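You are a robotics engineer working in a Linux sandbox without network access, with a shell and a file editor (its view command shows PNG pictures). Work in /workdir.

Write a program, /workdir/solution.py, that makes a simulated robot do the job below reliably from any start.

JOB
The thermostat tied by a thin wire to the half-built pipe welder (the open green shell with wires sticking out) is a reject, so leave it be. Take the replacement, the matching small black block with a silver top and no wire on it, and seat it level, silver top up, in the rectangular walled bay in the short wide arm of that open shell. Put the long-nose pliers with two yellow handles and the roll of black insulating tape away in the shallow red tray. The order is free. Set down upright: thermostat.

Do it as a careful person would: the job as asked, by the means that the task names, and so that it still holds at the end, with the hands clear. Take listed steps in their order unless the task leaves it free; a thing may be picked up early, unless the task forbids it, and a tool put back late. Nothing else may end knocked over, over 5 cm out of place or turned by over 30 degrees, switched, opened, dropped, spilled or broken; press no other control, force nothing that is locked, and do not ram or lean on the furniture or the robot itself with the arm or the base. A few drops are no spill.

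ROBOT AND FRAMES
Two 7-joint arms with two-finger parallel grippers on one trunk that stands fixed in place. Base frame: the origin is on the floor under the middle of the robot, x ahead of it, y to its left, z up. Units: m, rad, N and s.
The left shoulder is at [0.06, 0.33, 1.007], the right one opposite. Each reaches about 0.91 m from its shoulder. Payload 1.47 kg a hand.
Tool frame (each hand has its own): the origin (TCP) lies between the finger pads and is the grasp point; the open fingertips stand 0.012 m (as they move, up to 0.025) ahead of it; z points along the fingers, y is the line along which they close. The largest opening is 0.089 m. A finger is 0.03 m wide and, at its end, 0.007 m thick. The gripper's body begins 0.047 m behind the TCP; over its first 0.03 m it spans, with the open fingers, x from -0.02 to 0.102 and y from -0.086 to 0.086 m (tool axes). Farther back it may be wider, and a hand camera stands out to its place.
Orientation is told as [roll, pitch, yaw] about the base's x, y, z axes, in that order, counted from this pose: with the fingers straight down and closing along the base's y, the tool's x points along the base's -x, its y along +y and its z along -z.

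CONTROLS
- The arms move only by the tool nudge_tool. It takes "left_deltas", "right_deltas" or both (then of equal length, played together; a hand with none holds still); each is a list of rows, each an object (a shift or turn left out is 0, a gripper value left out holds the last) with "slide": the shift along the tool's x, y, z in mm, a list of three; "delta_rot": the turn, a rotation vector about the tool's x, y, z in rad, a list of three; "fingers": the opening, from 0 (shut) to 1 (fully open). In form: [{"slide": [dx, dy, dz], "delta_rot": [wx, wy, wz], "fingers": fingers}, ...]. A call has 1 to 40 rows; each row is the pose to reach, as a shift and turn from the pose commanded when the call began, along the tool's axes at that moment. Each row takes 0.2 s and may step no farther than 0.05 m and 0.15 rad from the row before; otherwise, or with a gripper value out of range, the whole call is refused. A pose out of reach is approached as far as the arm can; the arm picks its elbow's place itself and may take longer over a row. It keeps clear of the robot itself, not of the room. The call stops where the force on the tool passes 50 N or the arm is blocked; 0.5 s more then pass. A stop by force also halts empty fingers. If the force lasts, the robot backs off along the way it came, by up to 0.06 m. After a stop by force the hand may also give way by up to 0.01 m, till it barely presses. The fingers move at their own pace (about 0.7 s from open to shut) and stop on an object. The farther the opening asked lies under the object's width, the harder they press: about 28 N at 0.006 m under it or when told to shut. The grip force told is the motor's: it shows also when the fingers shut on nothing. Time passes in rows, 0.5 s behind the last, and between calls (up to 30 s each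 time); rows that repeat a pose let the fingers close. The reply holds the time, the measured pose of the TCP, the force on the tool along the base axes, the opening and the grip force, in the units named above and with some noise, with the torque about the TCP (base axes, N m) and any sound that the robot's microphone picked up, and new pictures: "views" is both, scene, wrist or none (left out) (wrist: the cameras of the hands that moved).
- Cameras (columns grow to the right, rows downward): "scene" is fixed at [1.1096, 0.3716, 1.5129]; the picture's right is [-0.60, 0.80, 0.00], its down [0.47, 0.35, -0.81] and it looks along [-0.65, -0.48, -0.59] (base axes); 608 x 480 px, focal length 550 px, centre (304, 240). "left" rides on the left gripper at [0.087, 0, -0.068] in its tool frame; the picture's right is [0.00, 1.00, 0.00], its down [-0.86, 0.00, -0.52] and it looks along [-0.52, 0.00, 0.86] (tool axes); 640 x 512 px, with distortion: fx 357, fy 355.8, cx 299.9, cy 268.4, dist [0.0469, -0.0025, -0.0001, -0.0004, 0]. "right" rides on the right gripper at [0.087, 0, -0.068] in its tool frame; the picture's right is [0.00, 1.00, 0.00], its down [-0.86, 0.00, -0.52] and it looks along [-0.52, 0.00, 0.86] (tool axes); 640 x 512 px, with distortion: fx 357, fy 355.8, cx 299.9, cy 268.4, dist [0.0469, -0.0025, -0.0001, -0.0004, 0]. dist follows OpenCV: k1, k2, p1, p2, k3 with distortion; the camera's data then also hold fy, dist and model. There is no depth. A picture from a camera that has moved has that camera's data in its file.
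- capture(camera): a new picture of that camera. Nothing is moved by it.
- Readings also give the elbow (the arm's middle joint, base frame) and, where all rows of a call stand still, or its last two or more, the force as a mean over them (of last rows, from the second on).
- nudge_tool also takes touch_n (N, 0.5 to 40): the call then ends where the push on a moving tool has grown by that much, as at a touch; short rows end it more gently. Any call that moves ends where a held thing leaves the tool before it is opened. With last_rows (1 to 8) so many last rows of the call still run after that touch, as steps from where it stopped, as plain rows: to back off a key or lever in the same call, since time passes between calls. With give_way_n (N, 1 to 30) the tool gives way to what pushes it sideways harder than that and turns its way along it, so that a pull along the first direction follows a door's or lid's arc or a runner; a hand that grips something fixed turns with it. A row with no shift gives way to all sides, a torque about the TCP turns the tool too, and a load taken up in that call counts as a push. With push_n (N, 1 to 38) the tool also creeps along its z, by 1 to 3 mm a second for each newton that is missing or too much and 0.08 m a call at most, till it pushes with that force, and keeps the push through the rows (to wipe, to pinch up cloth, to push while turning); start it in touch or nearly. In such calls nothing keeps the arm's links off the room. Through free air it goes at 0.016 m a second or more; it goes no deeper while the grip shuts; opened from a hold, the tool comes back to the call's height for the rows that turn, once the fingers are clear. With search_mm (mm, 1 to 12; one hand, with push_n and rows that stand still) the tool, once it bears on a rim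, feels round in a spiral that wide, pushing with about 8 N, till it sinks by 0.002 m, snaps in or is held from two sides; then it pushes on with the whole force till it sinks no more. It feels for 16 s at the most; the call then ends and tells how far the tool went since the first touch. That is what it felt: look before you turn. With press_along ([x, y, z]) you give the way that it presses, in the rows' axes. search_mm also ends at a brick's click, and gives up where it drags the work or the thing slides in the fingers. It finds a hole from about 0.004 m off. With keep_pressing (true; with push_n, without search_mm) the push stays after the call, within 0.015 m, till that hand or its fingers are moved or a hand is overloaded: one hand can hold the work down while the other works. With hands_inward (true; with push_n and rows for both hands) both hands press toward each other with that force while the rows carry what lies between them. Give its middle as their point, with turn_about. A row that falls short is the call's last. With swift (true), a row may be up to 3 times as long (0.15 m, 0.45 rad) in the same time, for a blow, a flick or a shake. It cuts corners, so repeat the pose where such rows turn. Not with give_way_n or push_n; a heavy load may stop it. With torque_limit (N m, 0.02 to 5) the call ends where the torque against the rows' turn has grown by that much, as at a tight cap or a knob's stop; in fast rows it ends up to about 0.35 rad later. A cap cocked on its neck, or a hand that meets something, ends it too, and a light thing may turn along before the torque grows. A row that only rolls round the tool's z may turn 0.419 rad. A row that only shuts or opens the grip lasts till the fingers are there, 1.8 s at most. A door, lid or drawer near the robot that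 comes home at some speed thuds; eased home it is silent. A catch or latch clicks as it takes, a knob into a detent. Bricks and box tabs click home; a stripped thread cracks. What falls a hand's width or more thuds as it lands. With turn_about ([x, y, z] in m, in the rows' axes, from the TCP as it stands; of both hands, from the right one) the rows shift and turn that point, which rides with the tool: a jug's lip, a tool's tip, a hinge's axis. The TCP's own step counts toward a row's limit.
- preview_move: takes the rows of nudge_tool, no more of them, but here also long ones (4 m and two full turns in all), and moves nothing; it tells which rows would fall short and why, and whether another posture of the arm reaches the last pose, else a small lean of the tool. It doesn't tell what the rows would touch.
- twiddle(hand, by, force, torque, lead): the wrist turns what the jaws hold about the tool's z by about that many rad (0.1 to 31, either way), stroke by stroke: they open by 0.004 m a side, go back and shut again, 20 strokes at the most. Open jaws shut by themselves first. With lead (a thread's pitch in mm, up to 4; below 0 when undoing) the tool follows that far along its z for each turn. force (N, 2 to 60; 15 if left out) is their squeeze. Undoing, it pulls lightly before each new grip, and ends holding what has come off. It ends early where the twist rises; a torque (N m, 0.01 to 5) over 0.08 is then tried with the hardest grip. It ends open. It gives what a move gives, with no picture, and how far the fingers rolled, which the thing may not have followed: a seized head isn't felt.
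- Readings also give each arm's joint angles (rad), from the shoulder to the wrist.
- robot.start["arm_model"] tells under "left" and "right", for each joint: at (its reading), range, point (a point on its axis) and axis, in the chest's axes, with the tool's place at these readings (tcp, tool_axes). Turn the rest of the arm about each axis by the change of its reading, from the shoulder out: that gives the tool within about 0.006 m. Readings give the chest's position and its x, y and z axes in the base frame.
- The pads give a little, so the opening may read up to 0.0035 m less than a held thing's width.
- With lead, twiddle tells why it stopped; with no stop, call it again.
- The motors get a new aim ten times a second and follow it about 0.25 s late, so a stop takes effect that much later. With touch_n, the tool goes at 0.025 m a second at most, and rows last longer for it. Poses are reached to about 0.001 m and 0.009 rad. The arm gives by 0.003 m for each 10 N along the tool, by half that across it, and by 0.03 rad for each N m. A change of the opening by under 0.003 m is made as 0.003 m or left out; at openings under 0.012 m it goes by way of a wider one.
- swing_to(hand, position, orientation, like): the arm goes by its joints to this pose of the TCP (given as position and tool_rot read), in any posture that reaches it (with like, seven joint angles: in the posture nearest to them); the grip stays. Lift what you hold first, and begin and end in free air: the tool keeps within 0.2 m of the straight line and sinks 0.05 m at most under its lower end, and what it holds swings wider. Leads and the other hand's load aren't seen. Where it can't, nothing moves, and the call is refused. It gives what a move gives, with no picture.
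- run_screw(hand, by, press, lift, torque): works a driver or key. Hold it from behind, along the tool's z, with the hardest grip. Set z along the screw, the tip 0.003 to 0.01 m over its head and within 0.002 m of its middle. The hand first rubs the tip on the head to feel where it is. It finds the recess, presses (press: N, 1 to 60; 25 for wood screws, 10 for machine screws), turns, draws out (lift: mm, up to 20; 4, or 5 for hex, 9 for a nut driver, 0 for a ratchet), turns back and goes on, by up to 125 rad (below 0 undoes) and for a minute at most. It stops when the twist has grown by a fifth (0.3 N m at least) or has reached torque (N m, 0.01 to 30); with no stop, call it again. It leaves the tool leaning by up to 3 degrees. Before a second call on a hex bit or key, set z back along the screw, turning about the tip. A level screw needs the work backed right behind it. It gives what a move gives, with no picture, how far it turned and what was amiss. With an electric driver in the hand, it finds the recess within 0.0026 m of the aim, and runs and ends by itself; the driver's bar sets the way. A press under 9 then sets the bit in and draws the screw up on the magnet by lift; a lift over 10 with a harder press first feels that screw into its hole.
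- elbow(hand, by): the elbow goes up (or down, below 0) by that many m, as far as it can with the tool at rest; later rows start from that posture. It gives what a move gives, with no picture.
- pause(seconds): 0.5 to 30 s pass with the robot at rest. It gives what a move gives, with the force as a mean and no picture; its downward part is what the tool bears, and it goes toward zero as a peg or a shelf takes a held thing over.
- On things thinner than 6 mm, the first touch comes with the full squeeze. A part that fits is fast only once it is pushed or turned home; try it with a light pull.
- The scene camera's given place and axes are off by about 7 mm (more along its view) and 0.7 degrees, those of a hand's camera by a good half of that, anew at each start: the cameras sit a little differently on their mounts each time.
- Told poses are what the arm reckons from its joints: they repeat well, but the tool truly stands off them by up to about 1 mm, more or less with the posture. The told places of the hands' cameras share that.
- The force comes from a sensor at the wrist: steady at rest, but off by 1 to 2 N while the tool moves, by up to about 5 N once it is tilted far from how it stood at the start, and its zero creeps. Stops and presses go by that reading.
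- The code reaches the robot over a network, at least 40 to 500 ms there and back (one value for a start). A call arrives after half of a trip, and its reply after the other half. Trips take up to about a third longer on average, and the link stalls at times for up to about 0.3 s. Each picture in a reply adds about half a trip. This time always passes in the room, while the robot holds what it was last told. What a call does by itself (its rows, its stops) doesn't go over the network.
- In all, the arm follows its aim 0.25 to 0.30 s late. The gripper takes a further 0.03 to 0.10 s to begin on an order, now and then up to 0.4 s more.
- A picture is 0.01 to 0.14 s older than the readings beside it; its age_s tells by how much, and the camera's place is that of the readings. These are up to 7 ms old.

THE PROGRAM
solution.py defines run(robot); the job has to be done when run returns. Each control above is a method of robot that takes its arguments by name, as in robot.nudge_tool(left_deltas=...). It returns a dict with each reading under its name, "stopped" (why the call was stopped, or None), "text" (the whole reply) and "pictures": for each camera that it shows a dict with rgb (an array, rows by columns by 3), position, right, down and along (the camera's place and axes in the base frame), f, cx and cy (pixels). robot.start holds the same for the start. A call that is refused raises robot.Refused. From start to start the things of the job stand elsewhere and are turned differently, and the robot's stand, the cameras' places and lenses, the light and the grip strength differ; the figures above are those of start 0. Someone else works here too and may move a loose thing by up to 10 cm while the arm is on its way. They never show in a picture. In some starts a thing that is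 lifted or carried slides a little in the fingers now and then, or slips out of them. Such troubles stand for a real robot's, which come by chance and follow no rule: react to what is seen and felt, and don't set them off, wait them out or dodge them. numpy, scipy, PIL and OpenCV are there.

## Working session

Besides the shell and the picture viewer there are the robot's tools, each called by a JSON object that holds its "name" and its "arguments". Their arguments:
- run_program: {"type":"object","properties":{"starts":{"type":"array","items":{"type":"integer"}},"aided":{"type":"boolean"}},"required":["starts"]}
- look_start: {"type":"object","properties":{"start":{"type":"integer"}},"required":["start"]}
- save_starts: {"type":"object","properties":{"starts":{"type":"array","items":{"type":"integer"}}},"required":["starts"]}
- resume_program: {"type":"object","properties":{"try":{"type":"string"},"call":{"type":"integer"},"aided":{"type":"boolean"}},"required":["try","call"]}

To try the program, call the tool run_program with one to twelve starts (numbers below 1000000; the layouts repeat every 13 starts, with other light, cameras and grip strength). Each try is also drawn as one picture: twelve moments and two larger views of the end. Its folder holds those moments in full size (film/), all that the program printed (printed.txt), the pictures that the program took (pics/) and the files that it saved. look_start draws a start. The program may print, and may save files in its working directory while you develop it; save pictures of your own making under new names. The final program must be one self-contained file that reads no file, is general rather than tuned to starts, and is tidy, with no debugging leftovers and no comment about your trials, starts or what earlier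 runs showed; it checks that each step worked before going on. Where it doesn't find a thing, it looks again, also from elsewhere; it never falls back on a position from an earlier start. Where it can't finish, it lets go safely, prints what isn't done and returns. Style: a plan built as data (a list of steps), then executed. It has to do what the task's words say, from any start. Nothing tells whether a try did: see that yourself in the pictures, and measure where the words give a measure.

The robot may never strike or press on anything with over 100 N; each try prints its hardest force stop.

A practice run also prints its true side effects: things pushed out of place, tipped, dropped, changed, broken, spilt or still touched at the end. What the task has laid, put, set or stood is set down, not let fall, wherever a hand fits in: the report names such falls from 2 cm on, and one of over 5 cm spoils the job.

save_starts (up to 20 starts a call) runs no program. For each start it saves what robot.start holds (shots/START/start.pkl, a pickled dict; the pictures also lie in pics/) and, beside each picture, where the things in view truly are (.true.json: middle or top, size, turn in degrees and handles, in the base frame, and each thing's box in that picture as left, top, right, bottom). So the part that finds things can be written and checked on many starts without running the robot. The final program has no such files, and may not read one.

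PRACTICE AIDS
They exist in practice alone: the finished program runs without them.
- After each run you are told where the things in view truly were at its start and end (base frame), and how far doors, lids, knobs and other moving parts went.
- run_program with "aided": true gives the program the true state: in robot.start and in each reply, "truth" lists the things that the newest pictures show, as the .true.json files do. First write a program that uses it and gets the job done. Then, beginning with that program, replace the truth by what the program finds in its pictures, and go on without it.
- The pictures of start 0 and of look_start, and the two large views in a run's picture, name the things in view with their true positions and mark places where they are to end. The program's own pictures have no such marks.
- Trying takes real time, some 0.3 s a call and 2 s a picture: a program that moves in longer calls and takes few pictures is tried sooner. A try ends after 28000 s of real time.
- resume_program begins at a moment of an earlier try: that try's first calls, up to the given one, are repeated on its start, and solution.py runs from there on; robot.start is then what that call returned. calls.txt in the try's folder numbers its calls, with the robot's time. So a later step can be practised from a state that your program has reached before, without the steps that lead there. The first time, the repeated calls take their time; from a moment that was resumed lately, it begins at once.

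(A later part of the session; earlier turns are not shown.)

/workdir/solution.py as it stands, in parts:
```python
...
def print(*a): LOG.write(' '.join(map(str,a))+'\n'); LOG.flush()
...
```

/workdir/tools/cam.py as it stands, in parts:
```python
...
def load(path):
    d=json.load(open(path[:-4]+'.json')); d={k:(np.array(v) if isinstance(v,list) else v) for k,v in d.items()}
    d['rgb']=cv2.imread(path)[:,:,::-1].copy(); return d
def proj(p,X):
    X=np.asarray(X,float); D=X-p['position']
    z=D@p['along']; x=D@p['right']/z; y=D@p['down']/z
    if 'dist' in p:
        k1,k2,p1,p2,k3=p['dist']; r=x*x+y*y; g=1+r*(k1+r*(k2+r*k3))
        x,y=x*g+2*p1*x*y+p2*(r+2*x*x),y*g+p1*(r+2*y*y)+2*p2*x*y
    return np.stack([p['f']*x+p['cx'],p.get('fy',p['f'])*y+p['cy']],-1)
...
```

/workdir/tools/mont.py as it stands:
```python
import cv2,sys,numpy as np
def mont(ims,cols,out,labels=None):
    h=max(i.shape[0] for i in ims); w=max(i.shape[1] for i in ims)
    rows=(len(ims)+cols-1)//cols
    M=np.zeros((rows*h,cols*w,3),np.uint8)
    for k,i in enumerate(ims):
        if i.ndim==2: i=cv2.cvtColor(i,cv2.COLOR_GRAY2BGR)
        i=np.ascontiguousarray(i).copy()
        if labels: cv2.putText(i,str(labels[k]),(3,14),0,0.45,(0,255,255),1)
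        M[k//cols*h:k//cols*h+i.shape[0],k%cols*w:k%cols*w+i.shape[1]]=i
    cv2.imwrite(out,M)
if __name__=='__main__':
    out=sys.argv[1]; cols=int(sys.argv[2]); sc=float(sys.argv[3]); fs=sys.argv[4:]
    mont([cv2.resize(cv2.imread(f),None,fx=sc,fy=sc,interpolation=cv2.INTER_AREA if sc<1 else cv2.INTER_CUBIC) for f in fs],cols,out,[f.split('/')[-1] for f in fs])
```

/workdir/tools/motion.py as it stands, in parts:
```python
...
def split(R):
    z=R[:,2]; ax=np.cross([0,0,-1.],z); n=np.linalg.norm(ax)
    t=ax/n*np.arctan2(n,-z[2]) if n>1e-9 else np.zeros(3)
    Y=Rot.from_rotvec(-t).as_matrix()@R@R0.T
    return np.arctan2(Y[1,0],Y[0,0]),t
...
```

```bash
mkdir -p /workdir/src; cd /workdir; cat > src/10_geometry.py <<'E'
"""Seat the spare thermostat in the pipe welder's bay; put pliers and tape in the red tray.

Things are found by matching their shapes in the hand cameras' pictures. Grasps and places
are chosen by checking the gripper's shape and the arm's reach against what was seen.
Lengths are in m and angles in rad; a pose is a 4 x 4 matrix in the base frame.
"""
from dataclasses import dataclass

import cv2
import numpy as np
from scipy.optimize import least_squares
from scipy.spatial.transform import Rotation

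MM = 0.001
BENCH = 0.800                               # height of the bench top
UP = np.array([0.0, 0.0, 1.0])


class Trouble(Exception):
    """A step did not work; the text says why."""


# ---------------------------------------------------------------- poses

def turn(vector):
    return Rotation.from_rotvec(vector).as_matrix()


def pose(position=(0, 0, 0), rotation=None):
    matrix = np.eye(4)
    matrix[:3, 3] = position
    if rotation is not None:
        matrix[:3, :3] = rotation
    return matrix


def flat_pose(x, y, z, yaw):
    return pose((x, y, z), turn(yaw * UP))


def shifted(matrix, shift):
    return pose(matrix[:3, 3] + shift, matrix[:3, :3])


def moved(matrix, points):
    return np.asarray(points) @ matrix[:3, :3].T + matrix[:3, 3]


def inverse(matrix):
    return np.linalg.inv(matrix)


def heading(matrix):
    return np.arctan2(matrix[1, 0], matrix[0, 0])


def tilt(matrix):
    return np.arccos(np.clip(matrix[2, 2], -1, 1))


def levelled(matrix):
    return flat_pose(*matrix[:3, 3], heading(matrix))


def apart(a, b):
    """Distance between two poses as seen from above."""
    return np.linalg.norm(a[:2, 3] - b[:2, 3])


def wrapped(angle, period=2 * np.pi):
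    return (angle + period / 2) % period - period / 2


def unit(vectors):
    return vectors / (np.linalg.norm(vectors, axis=-1, keepdims=True) + 1e-12)


def bearing(angle):
    return np.array([np.cos(angle), np.sin(angle), 0.0])

E
cat > src/20_views.py <<'E'

# ---------------------------------------------------------------- pictures

FULL_OPENING = 0.0888
CAMERA_DIP = np.radians(31.2)
CAMERA_ON_TOOL = pose((0.087, 0, -0.068), np.array([
    [0, -np.cos(CAMERA_DIP), -np.sin(CAMERA_DIP)],
    [1, 0, 0],
    [0, -np.sin(CAMERA_DIP), np.cos(CAMERA_DIP)]]))


def fingertip(opening):
    """How far the fingertips stand ahead of the TCP; they ride on swinging links."""
    return np.sqrt(0.055 ** 2 - (opening / 2 - 0.009) ** 2) - 0.030


def sample(image, pixels):
    pixels = np.nan_to_num(pixels).clip(-1e4, 1e4).astype(np.float32)
    return cv2.remap(image, pixels[..., 0], pixels[..., 1], cv2.INTER_LINEAR,
                     borderMode=cv2.BORDER_REPLICATE)


def blur(image, sigma):
    return cv2.GaussianBlur(image, (0, 0), sigma)


class View:
    """One picture with its camera. `mount` is the camera's offset from its told place."""

    def __init__(self, picture, mount=None, opening=None):
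        self.rgb = picture["rgb"].astype(np.float32)
        axes = np.array([picture["right"], picture["down"], picture["along"]]).T
        self.told = pose(picture["position"], Rotation.from_matrix(axes).as_matrix())
        self.focal = np.array([picture["f"], picture.get("fy", picture["f"])])
        self.centre = np.array([picture["cx"], picture["cy"]])
        self.radial = np.array(picture.get("dist", (0, 0)))[:2]
        self.opening = opening
        self.remount(np.eye(4) if mount is None else mount)

    def remount(self, mount):
        self.camera = self.told @ mount
        self.eye = self.camera[:3, 3]
        self.tool = self.told @ inverse(CAMERA_ON_TOOL)
        self.frame = np.zeros(self.rgb.shape[:2], np.float32)
        self.frame[3:-3, 3:-3] = 1
        self.clear = self.frame.copy()
        if self.opening is not None:
            self.mask_fingers()

    def mask_fingers(self):
        tip, half = fingertip(self.opening), self.opening / 2
        for side in (1, -1):
            corners = [(x, side * (half + y), tip + z) for x in (-0.016, 0.016) for y, z in
                       ((0, 0), (0.008, 0), (0.014, -0.008), (0.024, -0.05), (-0.004, -0.06))]
            hull = cv2.convexHull(self.pixels(moved(self.tool, corners)).astype(np.int32))
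            cv2.fillConvexPoly(self.clear, hull, 0)

    def pixels(self, points):
        local = (np.asarray(points) - self.eye) @ self.camera[:3, :3]
        ray = local[..., :2] / np.maximum(local[..., 2:], 1e-3)
        square = np.minimum(np.sum(ray * ray, axis=-1, keepdims=True), 4.0)
        return self.centre + self.focal * ray * (1 + square * (self.radial[0] + square * self.radial[1]))

    def channel(self, name):
        red, green, blue = cv2.split(self.rgb)
        total = red + green + blue + 45
        if name == "grey":
            return 60 * np.log(total / 3)
        if name == "green":
            return green - 0.5 * np.maximum(red, blue)
        if name == "greenness":
            return 200 * (green - np.maximum(red, blue)) / total
        if name == "redness":
            return 200 * (red + blue - 2 * green + np.minimum(red - 2 * blue, 0)) / total
        if name == "yellowness":
            return 200 * (np.minimum(red, green) - blue - 0.5 * np.abs(red - 1.2 * green)) / total
        raise KeyError(name)


# ---------------------------------------------------------------- fitting outlines to a picture

RISE, FALL, STEP, RIDGE = range(4)          # what the picture does across a line, going outward


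def line(start, end, outward, kind, spacing=1.5):
    """Samples along a straight edge given in mm: rows of point, tangent, outward, kind."""
    start, end = np.array(start, float), np.array(end, float)
    count = max(2, int(np.linalg.norm(end - start) / spacing) + 1)
    rest = np.r_[unit(end - start), outward, kind]
    return np.c_[np.linspace(start, end, count) * MM, np.tile(rest, (count, 1))]


def circle(x, y, z, radius, kind, count=16):
    angles = np.linspace(0, 2 * np.pi, count, endpoint=False)
    outward = np.c_[np.cos(angles), np.sin(angles), np.zeros(count)]
    return np.c_[(radius * outward + (x, y, z)) * MM, np.cross(UP, outward), outward, np.full(count, kind)]


def project_outline(view, outline, where):
    """Pixels of an outline's samples, with unit tangents and outward normals."""
    points = outline[:, :3]
    pixels = view.pixels(moved(where, points))
    tangent = unit(view.pixels(moved(where, points + 1e-4 * outline[:, 3:6])) - pixels)
    outward = view.pixels(moved(where, points + 1e-4 * outline[:, 6:9])) - pixels
    normal = tangent[:, ::-1] * (1, -1)
    return pixels, tangent, normal * np.sign(np.sum(normal * outward, axis=1, keepdims=True))


def edge_response(image, pixels, tangent, normal, kinds, reach, ridge):
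    """How well each sample's kind of edge shows at each offset along its normal."""
    pad = int(round(2 * max(ridge, 1.0)))
    steps = np.arange(-2 * reach - pad, 2 * reach + pad + 1) / 2
    across = pixels[:, None] + steps[:, None] * normal[:, None]
    profile = sum(sample(image, across + k * tangent[:, None]) for k in (-1.2, 0, 1.2)) / 3
    middle = np.arange(pad, len(steps) - pad)
    rise = profile[:, middle + 2] - profile[:, middle - 2]
    sides = profile[:, middle + pad], profile[:, middle - pad]
    crest = profile[:, middle] - 0.5 * (sides[0] + sides[1]) - 0.15 * np.abs(sides[0] - sides[1])
    response = np.choose(kinds[:, None], [rise, -rise, np.abs(rise), crest])
    return steps[middle], response


def find_edges(image, pixels, tangent, normal, kinds, reach, ridge):
    """Offset (px) of the best edge near each sample, and its strength."""
    steps, response = edge_response(image, pixels, tangent, normal, kinds, reach, ridge)
    best = np.argmax(response * np.exp(-0.5 * (steps / reach) ** 2), axis=1)
    rows, inner = np.arange(len(best)), best.clip(1, len(steps) - 2)
    before, peak, after = (response[rows, inner + k] for k in (-1, 0, 1))
    fraction = np.clip(0.5 * (before - after) / np.minimum(before - 2 * peak + after, -1e-6), -1, 1)
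    return steps[inner] + 0.5 * fraction, np.where(best == inner, peak, 0)


def nudged(where, change):
    """A pose shifted and turned about its own origin, along its own axes."""
    return where @ pose(change[:3], turn(change[3:]))


def fit_outline(view, image, outline, start, spread, reaches, contrast, ridge=2.0, seen=None, prior=None):
    """Move an outline onto the picture's edges.

    `spread` says how far each of the six coordinates may stray from `prior`. Gives the pose
    and the share of the outline that lies on an edge of at least that contrast.
    """
    prior = start if prior is None else prior
    offset = inverse(prior) @ start
    change = np.r_[offset[:3, 3], Rotation.from_matrix(offset[:3, :3]).as_rotvec()]
    spread, kinds = np.array(spread, float), outline[:, 9].astype(int)
    seen = view.clear if seen is None else seen
    support = 0.0
    for reach in reaches:
        pixels, tangent, normal = project_outline(view, outline, nudged(prior, change))
        offsets, strength = find_edges(image, pixels, tangent, normal, kinds, reach, ridge)
        visible = sample(seen, pixels[None])[0] > 0.99
        used = visible & (strength > contrast)
        if used.sum() < 10:
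            return nudged(prior, change), 0.0
        points, normal = outline[used, :3], normal[used]
        targets = pixels[used] + offsets[used, None] * normal
        weight, soft = np.sqrt(np.minimum(strength[used] / (3 * contrast), 1)), max(0.5, reach / 4)

        def misses(x):
            return np.sum((view.pixels(moved(nudged(prior, x), points)) - targets) * normal, axis=1)

        def costs(x):
            miss = misses(x)
            return np.r_[weight * np.sign(miss) * soft * np.sqrt(np.log1p((miss / soft) ** 2)), x / spread]

        change = least_squares(costs, change, x_scale=spread, max_nfev=15).x
        support = np.sum(np.abs(misses(change)) < 1.0) / max(visible.sum(), 0.7 * len(outline))
    return nudged(prior, change), support


def outline_score(view, image, outline, poses, contrast, ridge=2.0, seen=None):
    """How well the outline shows at each of many poses that differ little in their turn."""
    _, tangent, normal = project_outline(view, outline, poses[len(poses) // 2])
    points = np.einsum("nij,mj->nmi", poses[:, :3, :3], outline[:, :3]) + poses[:, None, :3, 3]
    pixels, kinds = view.pixels(points), outline[:, 9].astype(int)
    width = np.where(kinds == RIDGE, ridge, 1.5)[:, None]
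    outer, inner = sample(image, pixels + width * normal), sample(image, pixels - width * normal)
    crest = sample(image, pixels) - 0.5 * (outer + inner)
    response = np.choose(kinds[None], [outer - inner, inner - outer, np.abs(outer - inner), crest])
    visible = sample(view.clear if seen is None else seen, pixels)
    return np.mean(np.tanh(response / contrast) * visible, axis=1)


def shift_grid(where, spans, step):
    """The pose shifted over a grid along its own axes."""
    ticks = [np.arange(-round(span / step), round(span / step) + 1) * step for span in spans]
    shifts = np.stack(np.meshgrid(*ticks), axis=-1).reshape(-1, 3)
    poses = np.tile(where, (len(shifts), 1, 1))
    poses[:, :3, 3] += shifts @ where[:3, :3].T
    return poses

E
cat > tools/dev.py <<'E'
import sys,glob,pickle,json,numpy as np,cv2
sys.path.insert(0,'/workdir/tools')
from mont import mont
np.set_printoptions(precision=2,suppress=True,linewidth=170)
for f in sorted(glob.glob('/workdir/src/*.py')): exec(compile(open(f).read(),f,'exec'))
def data(s,run='006'):
    T,D=pickle.load(open(f'/workdir/runs/{run}_start{s}/data.pkl','rb')); return T,dict(D)
def shot(s): return pickle.load(open(f'/workdir/shots/{s}/start.pkl','rb'))
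def draw(view,outline,where,sc=3,pad=25,gamma=1.0,size=None,color=(255,0,255)):
    px=view.pixels(moved(where,outline[:,:3])); lo=px.min(0)-pad; hi=px.max(0)+pad
    if size: c=(lo+hi)/2; lo=c-np.array(size)/2/sc; hi=c+np.array(size)/2/sc
    M=np.array([[sc,0,-lo[0]*sc],[0,sc,-lo[1]*sc]],float)
    im=cv2.warpAffine((255*(view.rgb[:,:,::-1]/255)**gamma).astype(np.uint8),M,tuple(np.round((hi-lo)*sc).astype(int).tolist()),flags=cv2.INTER_CUBIC)
    for u in (px-lo)*sc: cv2.circle(im,(int(u[0]*8),int(u[1]*8)),8,color,-1,cv2.LINE_AA,3)
    return im
def vec(M): return np.r_[M[:3,3]*1000,Rotation.from_matrix(M[:3,:3]).as_rotvec()*1000]
E
cat > tools/fing.py <<'E'
from dev import *
def fo(w,g):
    t=fingertip(w)*1000; h=w*500; out=[]
    xa,za,yb,zb,xc,yc,xd,yd,xe,ye,ze=g
    for s in (1,-1):
        out+=[line((xa,s*(h+2.5),t+za),(xa,s*(h+5.5),t+za),(0,0,1),RISE,0.5),
              line((11,s*(h+yb),t+zb),(-11,s*(h+yb),t+zb),(0,-s,0),RISE),
              line((xc,s*(h+yc),t-5),(xc,s*(h+yc),t-(32 if w>.07 else 26)),(0,-s,0),RISE),
              line((xd,s*(h+yd),t-2),(xd,s*(h+yd),t-(13 if w>.07 else 11)),(0,s,0),RISE,1.0),
              line((xe,s*(h+ye),t-13),(xe,s*(h+ye),t-30),(0,s,0),RISE)]
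    return np.vstack(out)
g0=np.array([15,-1,0,-1,-15,0,15,6.5,8,12.5,-8])
if __name__=='__main__':
    ims=[]
    for s in (1,2):
        T,D=data(s)
        for tag,c in (('start','right'),('surveyR','right'),('pliers','right')):
            r=D[tag]; w=r[c+'_gripper_width']; v=View(r['pictures'][c]); tool=v.told@inverse(CAMERA_ON_TOOL)
            o=fo(w,g0); im=blur(v.channel('grey'),1.5)
            P=shift_grid(tool,(0.009,)*3,0.0012); sc=outline_score(v,im,o,P,15); st=P[sc.argmax()]
            p,sup=fit_outline(v,v.channel('grey'),o,st,[.005]*3+[.008]*3,(6,4,3,2),5,prior=tool)
            print(s,tag,w,vec(inverse(tool)@p),sup,sc.max())
            ims.append(draw(v,o,p,1.6,gamma=.6,size=(900,330)))
    mont(ims,2,'view/a.png')
E
cd tools; python3 fing.py; mv view/a.png ../view/ 2>/dev/null; cd ..; python3 tools/fing.py >/dev/null
```

```text
1 start 0.0887 [ 1.18 -0.85 -4.12 -1.04 -7.28  2.05] 0.5725806451612904 0.7403211
1 surveyR 0.036 [ 1.46 -0.9  -6.15  2.24 -0.66  6.05] 0.4915254237288136 0.6525993
1 pliers 0.0619 [ 1.26 -0.98 -3.85 -4.42 -4.49  5.04] 0.6186440677966102 0.855108
2 start 0.0888 [ 2.25  0.01 -0.99  3.13 -4.12 -0.22] 0.625 0.8657371
2 surveyR 0.036 [ 2.35 -0.06 -3.02  1.54 -0.34  0.88] 0.5338983050847458 0.6770253
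2 pliers 0.062 [ 2.28 -0.05 -1.24 -2.48 -5.15  0.38] 0.7288135593220338 0.90124524
```

View /workdir/view/a.png

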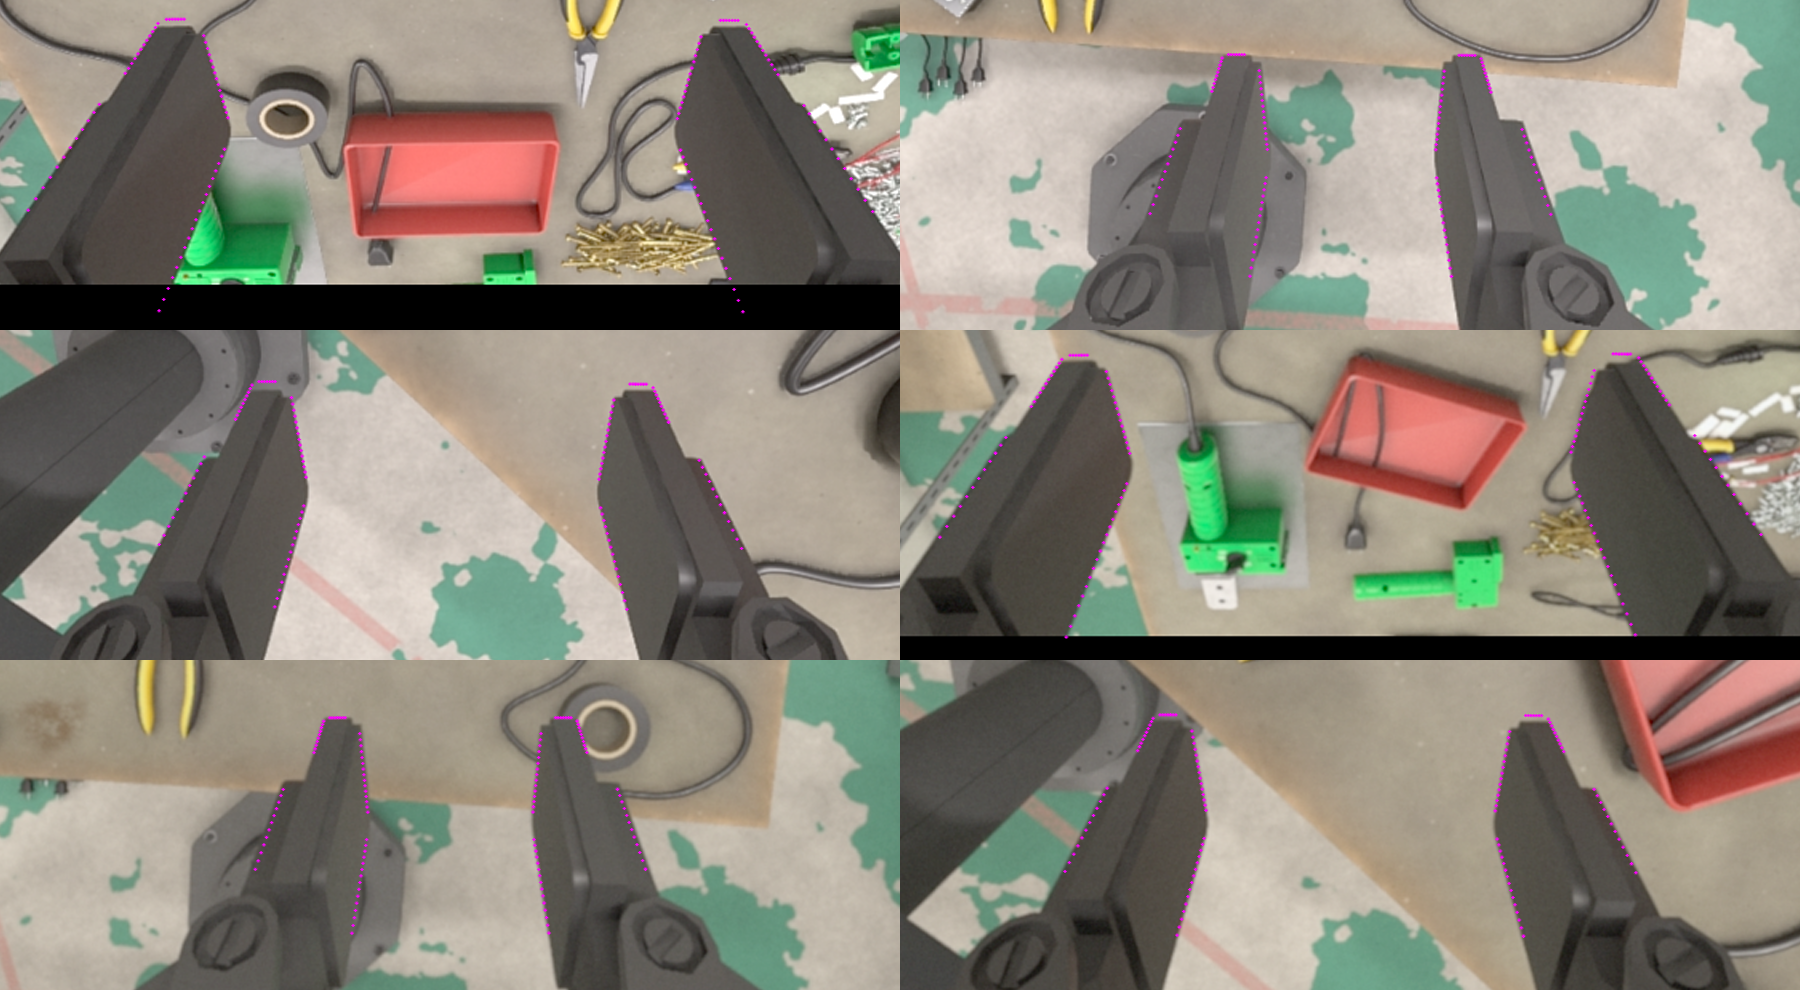

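```bash
cd /workdir; python3 - <<'E'
import re
s=open('src/20_views.py').read()
s=s.replace('''        if name == "grey":
            return 60 * np.log(total / 3)
''','''        if name == "grey":
            return total / 3 - 15
''')
open('src/20_views.py','w').write(s)
E
cat > tools/fing.py <<'E'
from dev import *
from scipy.sparse import lil_matrix
def fo(w,g,wn=None):
    wn=w if wn is None else wn
    t=fingertip(w)*1000; h=w*500; out=[]
    xa,za,yb,zb,xc,yc,xd,yd,xe,ye,ze=g
    for s in (1,-1):
        out+=[line((xa,s*(h+3),t+za),(xa,s*(h+5.51),t+za),(0,0,1),RISE,0.35),
              line((10,s*(h+yb),t+zb),(-10.1,s*(h+yb),t+zb),(0,-s,0),RISE),
              line((xc,s*(h+yc),t-6),(xc,s*(h+yc),t-28.1),(0,-s,0),RISE),
              line((xd,s*(h+yd),t-3),(xd,s*(h+yd),t-11.1),(0,s,0),RISE,1.0),
              line((xe,s*(h+ye),t-13),(xe,s*(h+ye),t-30),(0,s,0),RISE)]
        if wn<0.05: out+=[line((xe,s*(h+9),t+ze),(xe,s*(h+10.51),t+ze),(0,0,1),RISE,0.35)]
    return np.vstack(out)
g0=np.array([14.5,-1.5,0,-1,-15,0,14.5,6.3,8,12.5,-9])
if __name__=='__main__':
    obs=[]
    for s in range(1,13):
        T,D=data(s)
        for tag,r in D.items():
            for c,p in r['pictures'].items():
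                if c=='scene' or tag in('shell','reject','thermostat_hover'): continue
                obs.append(((s,c),View(p),r[c+'_gripper_width']))
    for s in [0]+list(range(13,20)):
        r=shot(s)
        for c in ('left','right'): obs.append(((s,c),View(r['pictures'][c]),r[c+'_gripper_width']))
    keys=sorted({o[0] for o in obs}); K={k:i for i,k in enumerate(keys)}
    M=np.zeros((len(keys),6)); done=set()
    for k,v,w in obs:
        v.img=v.channel('grey'); v.rgb=None
        if k in done: continue
        done.add(k); o=fo(w,g0)
        P=shift_grid(v.tool,(0.009,)*3,0.0012); st=P[outline_score(v,blur(v.img,1.5),o,P,15).argmax()]
        p,sup=fit_outline(v,v.img,o,st,[.005]*3+[.008]*3,(6,4,3),5,prior=v.tool)
        M[K[k]]=vec(inverse(v.tool)@p)
    g=g0.astype(float); dw=np.zeros(len(obs))
    for reach in (6,4,3,2):
        tg=[]
        for i,(k,v,w) in enumerate(obs):
            o=fo(w+dw[i]*MM,g,w); px,t,n=project_outline(v,o,nudged(v.tool,M[K[k]]*MM))
            off,st=find_edges(v.img,px,t,n,o[:,9].astype(int),reach,2.0)
            u=(st>10)&(sample(v.frame,px[None])[0]>.99); tg.append((u,(px+off[:,None]*n)[u],n[u]))
        ng=len(g); nm=M.size
        def un(x): return x[:ng],x[ng:ng+nm].reshape(-1,6),x[ng+nm:]
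        def res(x):
            g,M,dw=un(x); out=[]
            for i,(k,v,w) in enumerate(obs):
                u,t,n=tg[i]; out.append(np.sum((v.pixels(moved(nudged(v.tool,M[K[k]]*MM),fo(w+dw[i]*MM,g,w)[u,:3]))-t)*n,1))
            m=np.concatenate(out); res.m=m; sf=max(.4,reach/5)
            return np.r_[0.5*np.sign(m)*sf*np.sqrt(np.log1p((m/sf)**2)),(g-g0)/2,(M/np.r_[[2.3]*3,[4.]*3]).ravel(),dw/0.3]
        x=np.r_[g,M.ravel(),dw]; N=len(res(x)); S=lil_matrix((N,len(x))); r0=0
        for i,(k,v,w) in enumerate(obs):
            n=tg[i][0].sum(); S[r0:r0+n,:ng]=1; S[r0:r0+n,ng+6*K[k]:ng+6*K[k]+6]=1; S[r0:r0+n,ng+nm+i]=1; r0+=n
        for j in range(len(x)): S[r0+j,j]=1
        x=least_squares(res,x,jac_sparsity=S,max_nfev=12).x; g,M,dw=un(x); res(x)
        print(reach,g,'med',np.median(np.abs(res.m)),'mean',M.mean(0),'sd',M.std(0),'dw',dw.std())
    ws=np.array([o[2] for o in obs])
    for lo,hi in((0,.04),(.04,.07),(.07,.085),(.085,.1)): print(lo,dw[(ws>lo)&(ws<=hi)].mean())
    pickle.dump((g,dict(zip(keys,M))),open('/workdir/view/fing.pkl','wb'))
    print(M[:8])
E
time python3 tools/fing.py
```

```text
6 [ 16.12  -3.06  -0.02  -2.38 -13.94  -0.01  16.62   6.85   8.62  13.79  -9.52] med 0.13719577268643213 mean [ 0.17  0.42 -0.16  0.33 -0.42  0.51] sd [3.32 2.32 3.69 2.47 0.7  2.88] dw 0.09294864239624727
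4 [ 16.09  -3.08  -0.02  -2.44 -13.96   0.01  16.61   6.83   8.59  13.8   -9.6 ] med 0.13601823479312863 mean [ 0.18  0.42 -0.12  0.3  -0.42  0.51] sd [3.32 2.32 3.68 2.4  0.65 2.85] dw 0.09317469767333593
3 [ 16.09  -3.09  -0.02  -2.44 -13.96   0.01  16.62   6.82   8.6   13.79  -9.66] med 0.13317937355214898 mean [ 0.18  0.41 -0.12  0.27 -0.34  0.48] sd [3.31 2.32 3.68 2.34 0.59 2.76] dw 0.09156776023019143
2 [ 16.04  -3.03  -0.02  -2.45 -13.95   0.01  16.63   6.82   8.61  13.79  -9.81] med 0.13391035914723964 mean [ 0.18  0.42 -0.12  0.09 -0.24  0.51] sd [3.31 2.32 3.66 2.07 0.46 2.45] dw 0.08859871908629426
0 0.018738027066754672
0.04 -0.04970281226043952
0.07 -0.0707438715547024
0.085 0.0327719834727533
[[ 4.78 -1.95 -0.4  -1.41  0.15  1.61]
 [ 2.76 -0.95 -7.31 -0.35 -0.31  0.39]
 [-3.02 -2.02  3.56  0.57  0.11  3.2 ]
 [-1.   -0.87 -2.41 -0.96 -0.59  0.23]
 [ 0.2   0.78  3.76 -1.95 -0.14  4.88]
 [ 0.3  -0.05  0.3  -3.31 -1.23  0.85]
 [ 0.68  1.88  5.82 -0.05  0.25  3.61]
 [ 0.06 -0.06  1.68  5.22 -1.32 -2.89]]
real	2m36.388s
user	2m41.413s
sys	0m8.331s
```

```bash
cd /workdir; ls; ls src tools runs; cat src/10_geometry.py src/20_views.py
```

```text
pics
runs
shots
solution.py
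src
start0
tools
view
runs:
002_start0
003_start0
004_start0
004_start11
005_start0
006_start1
006_start10
006_start11
006_start12
006_start2
006_start3
006_start4
006_start5
006_start6
006_start7
006_start8
006_start9

src:
10_geometry.py
20_views.py

tools:
calib.py
cam.py
dev.py
fing.py
meas0.py
mont.py
motion.py
summ.py
"""Seat the spare thermostat in the pipe welder's bay; put pliers and tape in the red tray.

Things are found by matching their shapes in the hand cameras' pictures. Grasps and places
are chosen by checking the gripper's shape and the arm's reach against what was seen.
Lengths are in m and angles in rad; a pose is a 4 x 4 matrix in the base frame.
"""
from dataclasses import dataclass

import cv2
import numpy as np
from scipy.optimize import least_squares
from scipy.spatial.transform import Rotation

MM = 0.001
BENCH = 0.800                               # height of the bench top
UP = np.array([0.0, 0.0, 1.0])


class Trouble(Exception):
    """A step did not work; the text says why."""


# ---------------------------------------------------------------- poses

def turn(vector):
    return Rotation.from_rotvec(vector).as_matrix()


def pose(position=(0, 0, 0), rotation=None):
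    matrix = np.eye(4)
    matrix[:3, 3] = position
    if rotation is not None:
        matrix[:3, :3] = rotation
    return matrix


def flat_pose(x, y, z, yaw):
    return pose((x, y, z), turn(yaw * UP))


def shifted(matrix, shift):
    return pose(matrix[:3, 3] + shift, matrix[:3, :3])


def moved(matrix, points):
    return np.asarray(points) @ matrix[:3, :3].T + matrix[:3, 3]


def inverse(matrix):
    return np.linalg.inv(matrix)


def heading(matrix):
    return np.arctan2(matrix[1, 0], matrix[0, 0])


def tilt(matrix):
    return np.arccos(np.clip(matrix[2, 2], -1, 1))


def levelled(matrix):
    return flat_pose(*matrix[:3, 3], heading(matrix))


def apart(a, b):
    """Distance between two poses as seen from above."""
    return np.linalg.norm(a[:2, 3] - b[:2, 3])


def wrapped(angle, period=2 * np.pi):
    return (angle + period / 2) % period - period / 2


def unit(vectors):
    return vectors / (np.linalg.norm(vectors, axis=-1, keepdims=True) + 1e-12)


def bearing(angle):
    return np.array([np.cos(angle), np.sin(angle), 0.0])


# ---------------------------------------------------------------- pictures

FULL_OPENING = 0.0888
CAMERA_DIP = np.radians(31.2)
CAMERA_ON_TOOL = pose((0.087, 0, -0.068), np.array([
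    [0, -np.cos(CAMERA_DIP), -np.sin(CAMERA_DIP)],
    [1, 0, 0],
    [0, -np.sin(CAMERA_DIP), np.cos(CAMERA_DIP)]]))


def fingertip(opening):
    """How far the fingertips stand ahead of the TCP; they ride on swinging links."""
    return np.sqrt(0.055 ** 2 - (opening / 2 - 0.009) ** 2) - 0.030


def sample(image, pixels):
    pixels = np.nan_to_num(pixels).clip(-1e4, 1e4).astype(np.float32)
    return cv2.remap(image, pixels[..., 0], pixels[..., 1], cv2.INTER_LINEAR,
                     borderMode=cv2.BORDER_REPLICATE)


def blur(image, sigma):
    return cv2.GaussianBlur(image, (0, 0), sigma)


class View:
    """One picture with its camera. `mount` is the camera's offset from its told place."""

    def __init__(self, picture, mount=None, opening=None):
        self.rgb = picture["rgb"].astype(np.float32)
        axes = np.array([picture["right"], picture["down"], picture["along"]]).T
        self.told = pose(picture["position"], Rotation.from_matrix(axes).as_matrix())
        self.focal = np.array([picture["f"], picture.get("fy", picture["f"])])
        self.centre = np.array([picture["cx"], picture["cy"]])
        self.radial = np.array(picture.get("dist", (0, 0)))[:2]
        self.opening = opening
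        self.remount(np.eye(4) if mount is None else mount)

    def remount(self, mount):
        self.camera = self.told @ mount
        self.eye = self.camera[:3, 3]
        self.tool = self.told @ inverse(CAMERA_ON_TOOL)
        self.frame = np.zeros(self.rgb.shape[:2], np.float32)
        self.frame[3:-3, 3:-3] = 1
        self.clear = self.frame.copy()
        if self.opening is not None:
            self.mask_fingers()

    def mask_fingers(self):
        tip, half = fingertip(self.opening), self.opening / 2
        for side in (1, -1):
            corners = [(x, side * (half + y), tip + z) for x in (-0.016, 0.016) for y, z in
                       ((0, 0), (0.008, 0), (0.014, -0.008), (0.024, -0.05), (-0.004, -0.06))]
            hull = cv2.convexHull(self.pixels(moved(self.tool, corners)).astype(np.int32))
            cv2.fillConvexPoly(self.clear, hull, 0)

    def pixels(self, points):
        local = (np.asarray(points) - self.eye) @ self.camera[:3, :3]
        ray = local[..., :2] / np.maximum(local[..., 2:], 1e-3)
        square = np.minimum(np.sum(ray * ray, axis=-1, keepdims=True), 4.0)
        return self.centre + self.focal * ray * (1 + square * (self.radial[0] + square * self.radial[1]))

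    def channel(self, name):
        red, green, blue = cv2.split(self.rgb)
        total = red + green + blue + 45
        if name == "grey":
            return total / 3 - 15
        if name == "green":
            return green - 0.5 * np.maximum(red, blue)
        if name == "greenness":
            return 200 * (green - np.maximum(red, blue)) / total
        if name == "redness":
            return 200 * (red + blue - 2 * green + np.minimum(red - 2 * blue, 0)) / total
        if name == "yellowness":
            return 200 * (np.minimum(red, green) - blue - 0.5 * np.abs(red - 1.2 * green)) / total
        raise KeyError(name)


# ---------------------------------------------------------------- fitting outlines to a picture

RISE, FALL, STEP, RIDGE = range(4)          # what the picture does across a line, going outward


def line(start, end, outward, kind, spacing=1.5):
    """Samples along a straight edge given in mm: rows of point, tangent, outward, kind."""
    start, end = np.array(start, float), np.array(end, float)
    count = max(2, int(np.linalg.norm(end - start) / spacing) + 1)
    rest = np.r_[unit(end - start), outward, kind]
    return np.c_[np.linspace(start, end, count) * MM, np.tile(rest, (count, 1))]


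def circle(x, y, z, radius, kind, count=16):
    angles = np.linspace(0, 2 * np.pi, count, endpoint=False)
    outward = np.c_[np.cos(angles), np.sin(angles), np.zeros(count)]
    return np.c_[(radius * outward + (x, y, z)) * MM, np.cross(UP, outward), outward, np.full(count, kind)]


def project_outline(view, outline, where):
    """Pixels of an outline's samples, with unit tangents and outward normals."""
    points = outline[:, :3]
    pixels = view.pixels(moved(where, points))
    tangent = unit(view.pixels(moved(where, points + 1e-4 * outline[:, 3:6])) - pixels)
    outward = view.pixels(moved(where, points + 1e-4 * outline[:, 6:9])) - pixels
    normal = tangent[:, ::-1] * (1, -1)
    return pixels, tangent, normal * np.sign(np.sum(normal * outward, axis=1, keepdims=True))


def edge_response(image, pixels, tangent, normal, kinds, reach, ridge):
    """How well each sample's kind of edge shows at each offset along its normal."""
    pad = int(round(2 * max(ridge, 1.0)))
    steps = np.arange(-2 * reach - pad, 2 * reach + pad + 1) / 2
    across = pixels[:, None] + steps[:, None] * normal[:, None]
    profile = sum(sample(image, across + k * tangent[:, None]) for k in (-1.2, 0, 1.2)) / 3
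    middle = np.arange(pad, len(steps) - pad)
    rise = profile[:, middle + 2] - profile[:, middle - 2]
    sides = profile[:, middle + pad], profile[:, middle - pad]
    crest = profile[:, middle] - 0.5 * (sides[0] + sides[1]) - 0.15 * np.abs(sides[0] - sides[1])
    response = np.choose(kinds[:, None], [rise, -rise, np.abs(rise), crest])
    return steps[middle], response


def find_edges(image, pixels, tangent, normal, kinds, reach, ridge):
    """Offset (px) of the best edge near each sample, and its strength."""
    steps, response = edge_response(image, pixels, tangent, normal, kinds, reach, ridge)
    best = np.argmax(response * np.exp(-0.5 * (steps / reach) ** 2), axis=1)
    rows, inner = np.arange(len(best)), best.clip(1, len(steps) - 2)
    before, peak, after = (response[rows, inner + k] for k in (-1, 0, 1))
    fraction = np.clip(0.5 * (before - after) / np.minimum(before - 2 * peak + after, -1e-6), -1, 1)
    return steps[inner] + 0.5 * fraction, np.where(best == inner, peak, 0)


def nudged(where, change):
    """A pose shifted and turned about its own origin, along its own axes."""
    return where @ pose(change[:3], turn(change[3:]))


def fit_outline(view, image, outline, start, spread, reaches, contrast, ridge=2.0, seen=None, prior=None):
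    """Move an outline onto the picture's edges.

    `spread` says how far each of the six coordinates may stray from `prior`. Gives the pose
    and the share of the outline that lies on an edge of at least that contrast.
    """
    prior = start if prior is None else prior
    offset = inverse(prior) @ start
    change = np.r_[offset[:3, 3], Rotation.from_matrix(offset[:3, :3]).as_rotvec()]
    spread, kinds = np.array(spread, float), outline[:, 9].astype(int)
    seen = view.clear if seen is None else seen
    support = 0.0
    for reach in reaches:
        pixels, tangent, normal = project_outline(view, outline, nudged(prior, change))
        offsets, strength = find_edges(image, pixels, tangent, normal, kinds, reach, ridge)
        visible = sample(seen, pixels[None])[0] > 0.99
        used = visible & (strength > contrast)
        if used.sum() < 10:
            return nudged(prior, change), 0.0
        points, normal = outline[used, :3], normal[used]
        targets = pixels[used] + offsets[used, None] * normal
        weight, soft = np.sqrt(np.minimum(strength[used] / (3 * contrast), 1)), max(0.5, reach / 4)

        def misses(x):
            return np.sum((view.pixels(moved(nudged(prior, x), points)) - targets) * normal, axis=1)

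        def costs(x):
            miss = misses(x)
            return np.r_[weight * np.sign(miss) * soft * np.sqrt(np.log1p((miss / soft) ** 2)), x / spread]

        change = least_squares(costs, change, x_scale=spread, max_nfev=15).x
        support = np.sum(np.abs(misses(change)) < 1.0) / max(visible.sum(), 0.7 * len(outline))
    return nudged(prior, change), support


def outline_score(view, image, outline, poses, contrast, ridge=2.0, seen=None):
    """How well the outline shows at each of many poses that differ little in their turn."""
    _, tangent, normal = project_outline(view, outline, poses[len(poses) // 2])
    points = np.einsum("nij,mj->nmi", poses[:, :3, :3], outline[:, :3]) + poses[:, None, :3, 3]
    pixels, kinds = view.pixels(points), outline[:, 9].astype(int)
    width = np.where(kinds == RIDGE, ridge, 1.5)[:, None]
    outer, inner = sample(image, pixels + width * normal), sample(image, pixels - width * normal)
    crest = sample(image, pixels) - 0.5 * (outer + inner)
    response = np.choose(kinds[None], [outer - inner, inner - outer, np.abs(outer - inner), crest])
    visible = sample(view.clear if seen is None else seen, pixels)
    return np.mean(np.tanh(response / contrast) * visible, axis=1)


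def shift_grid(where, spans, step):
    """The pose shifted over a grid along its own axes."""
    ticks = [np.arange(-round(span / step), round(span / step) + 1) * step for span in spans]
    shifts = np.stack(np.meshgrid(*ticks), axis=-1).reshape(-1, 3)
    poses = np.tile(where, (len(shifts), 1, 1))
    poses[:, :3, 3] += shifts @ where[:3, :3].T
    return poses
```

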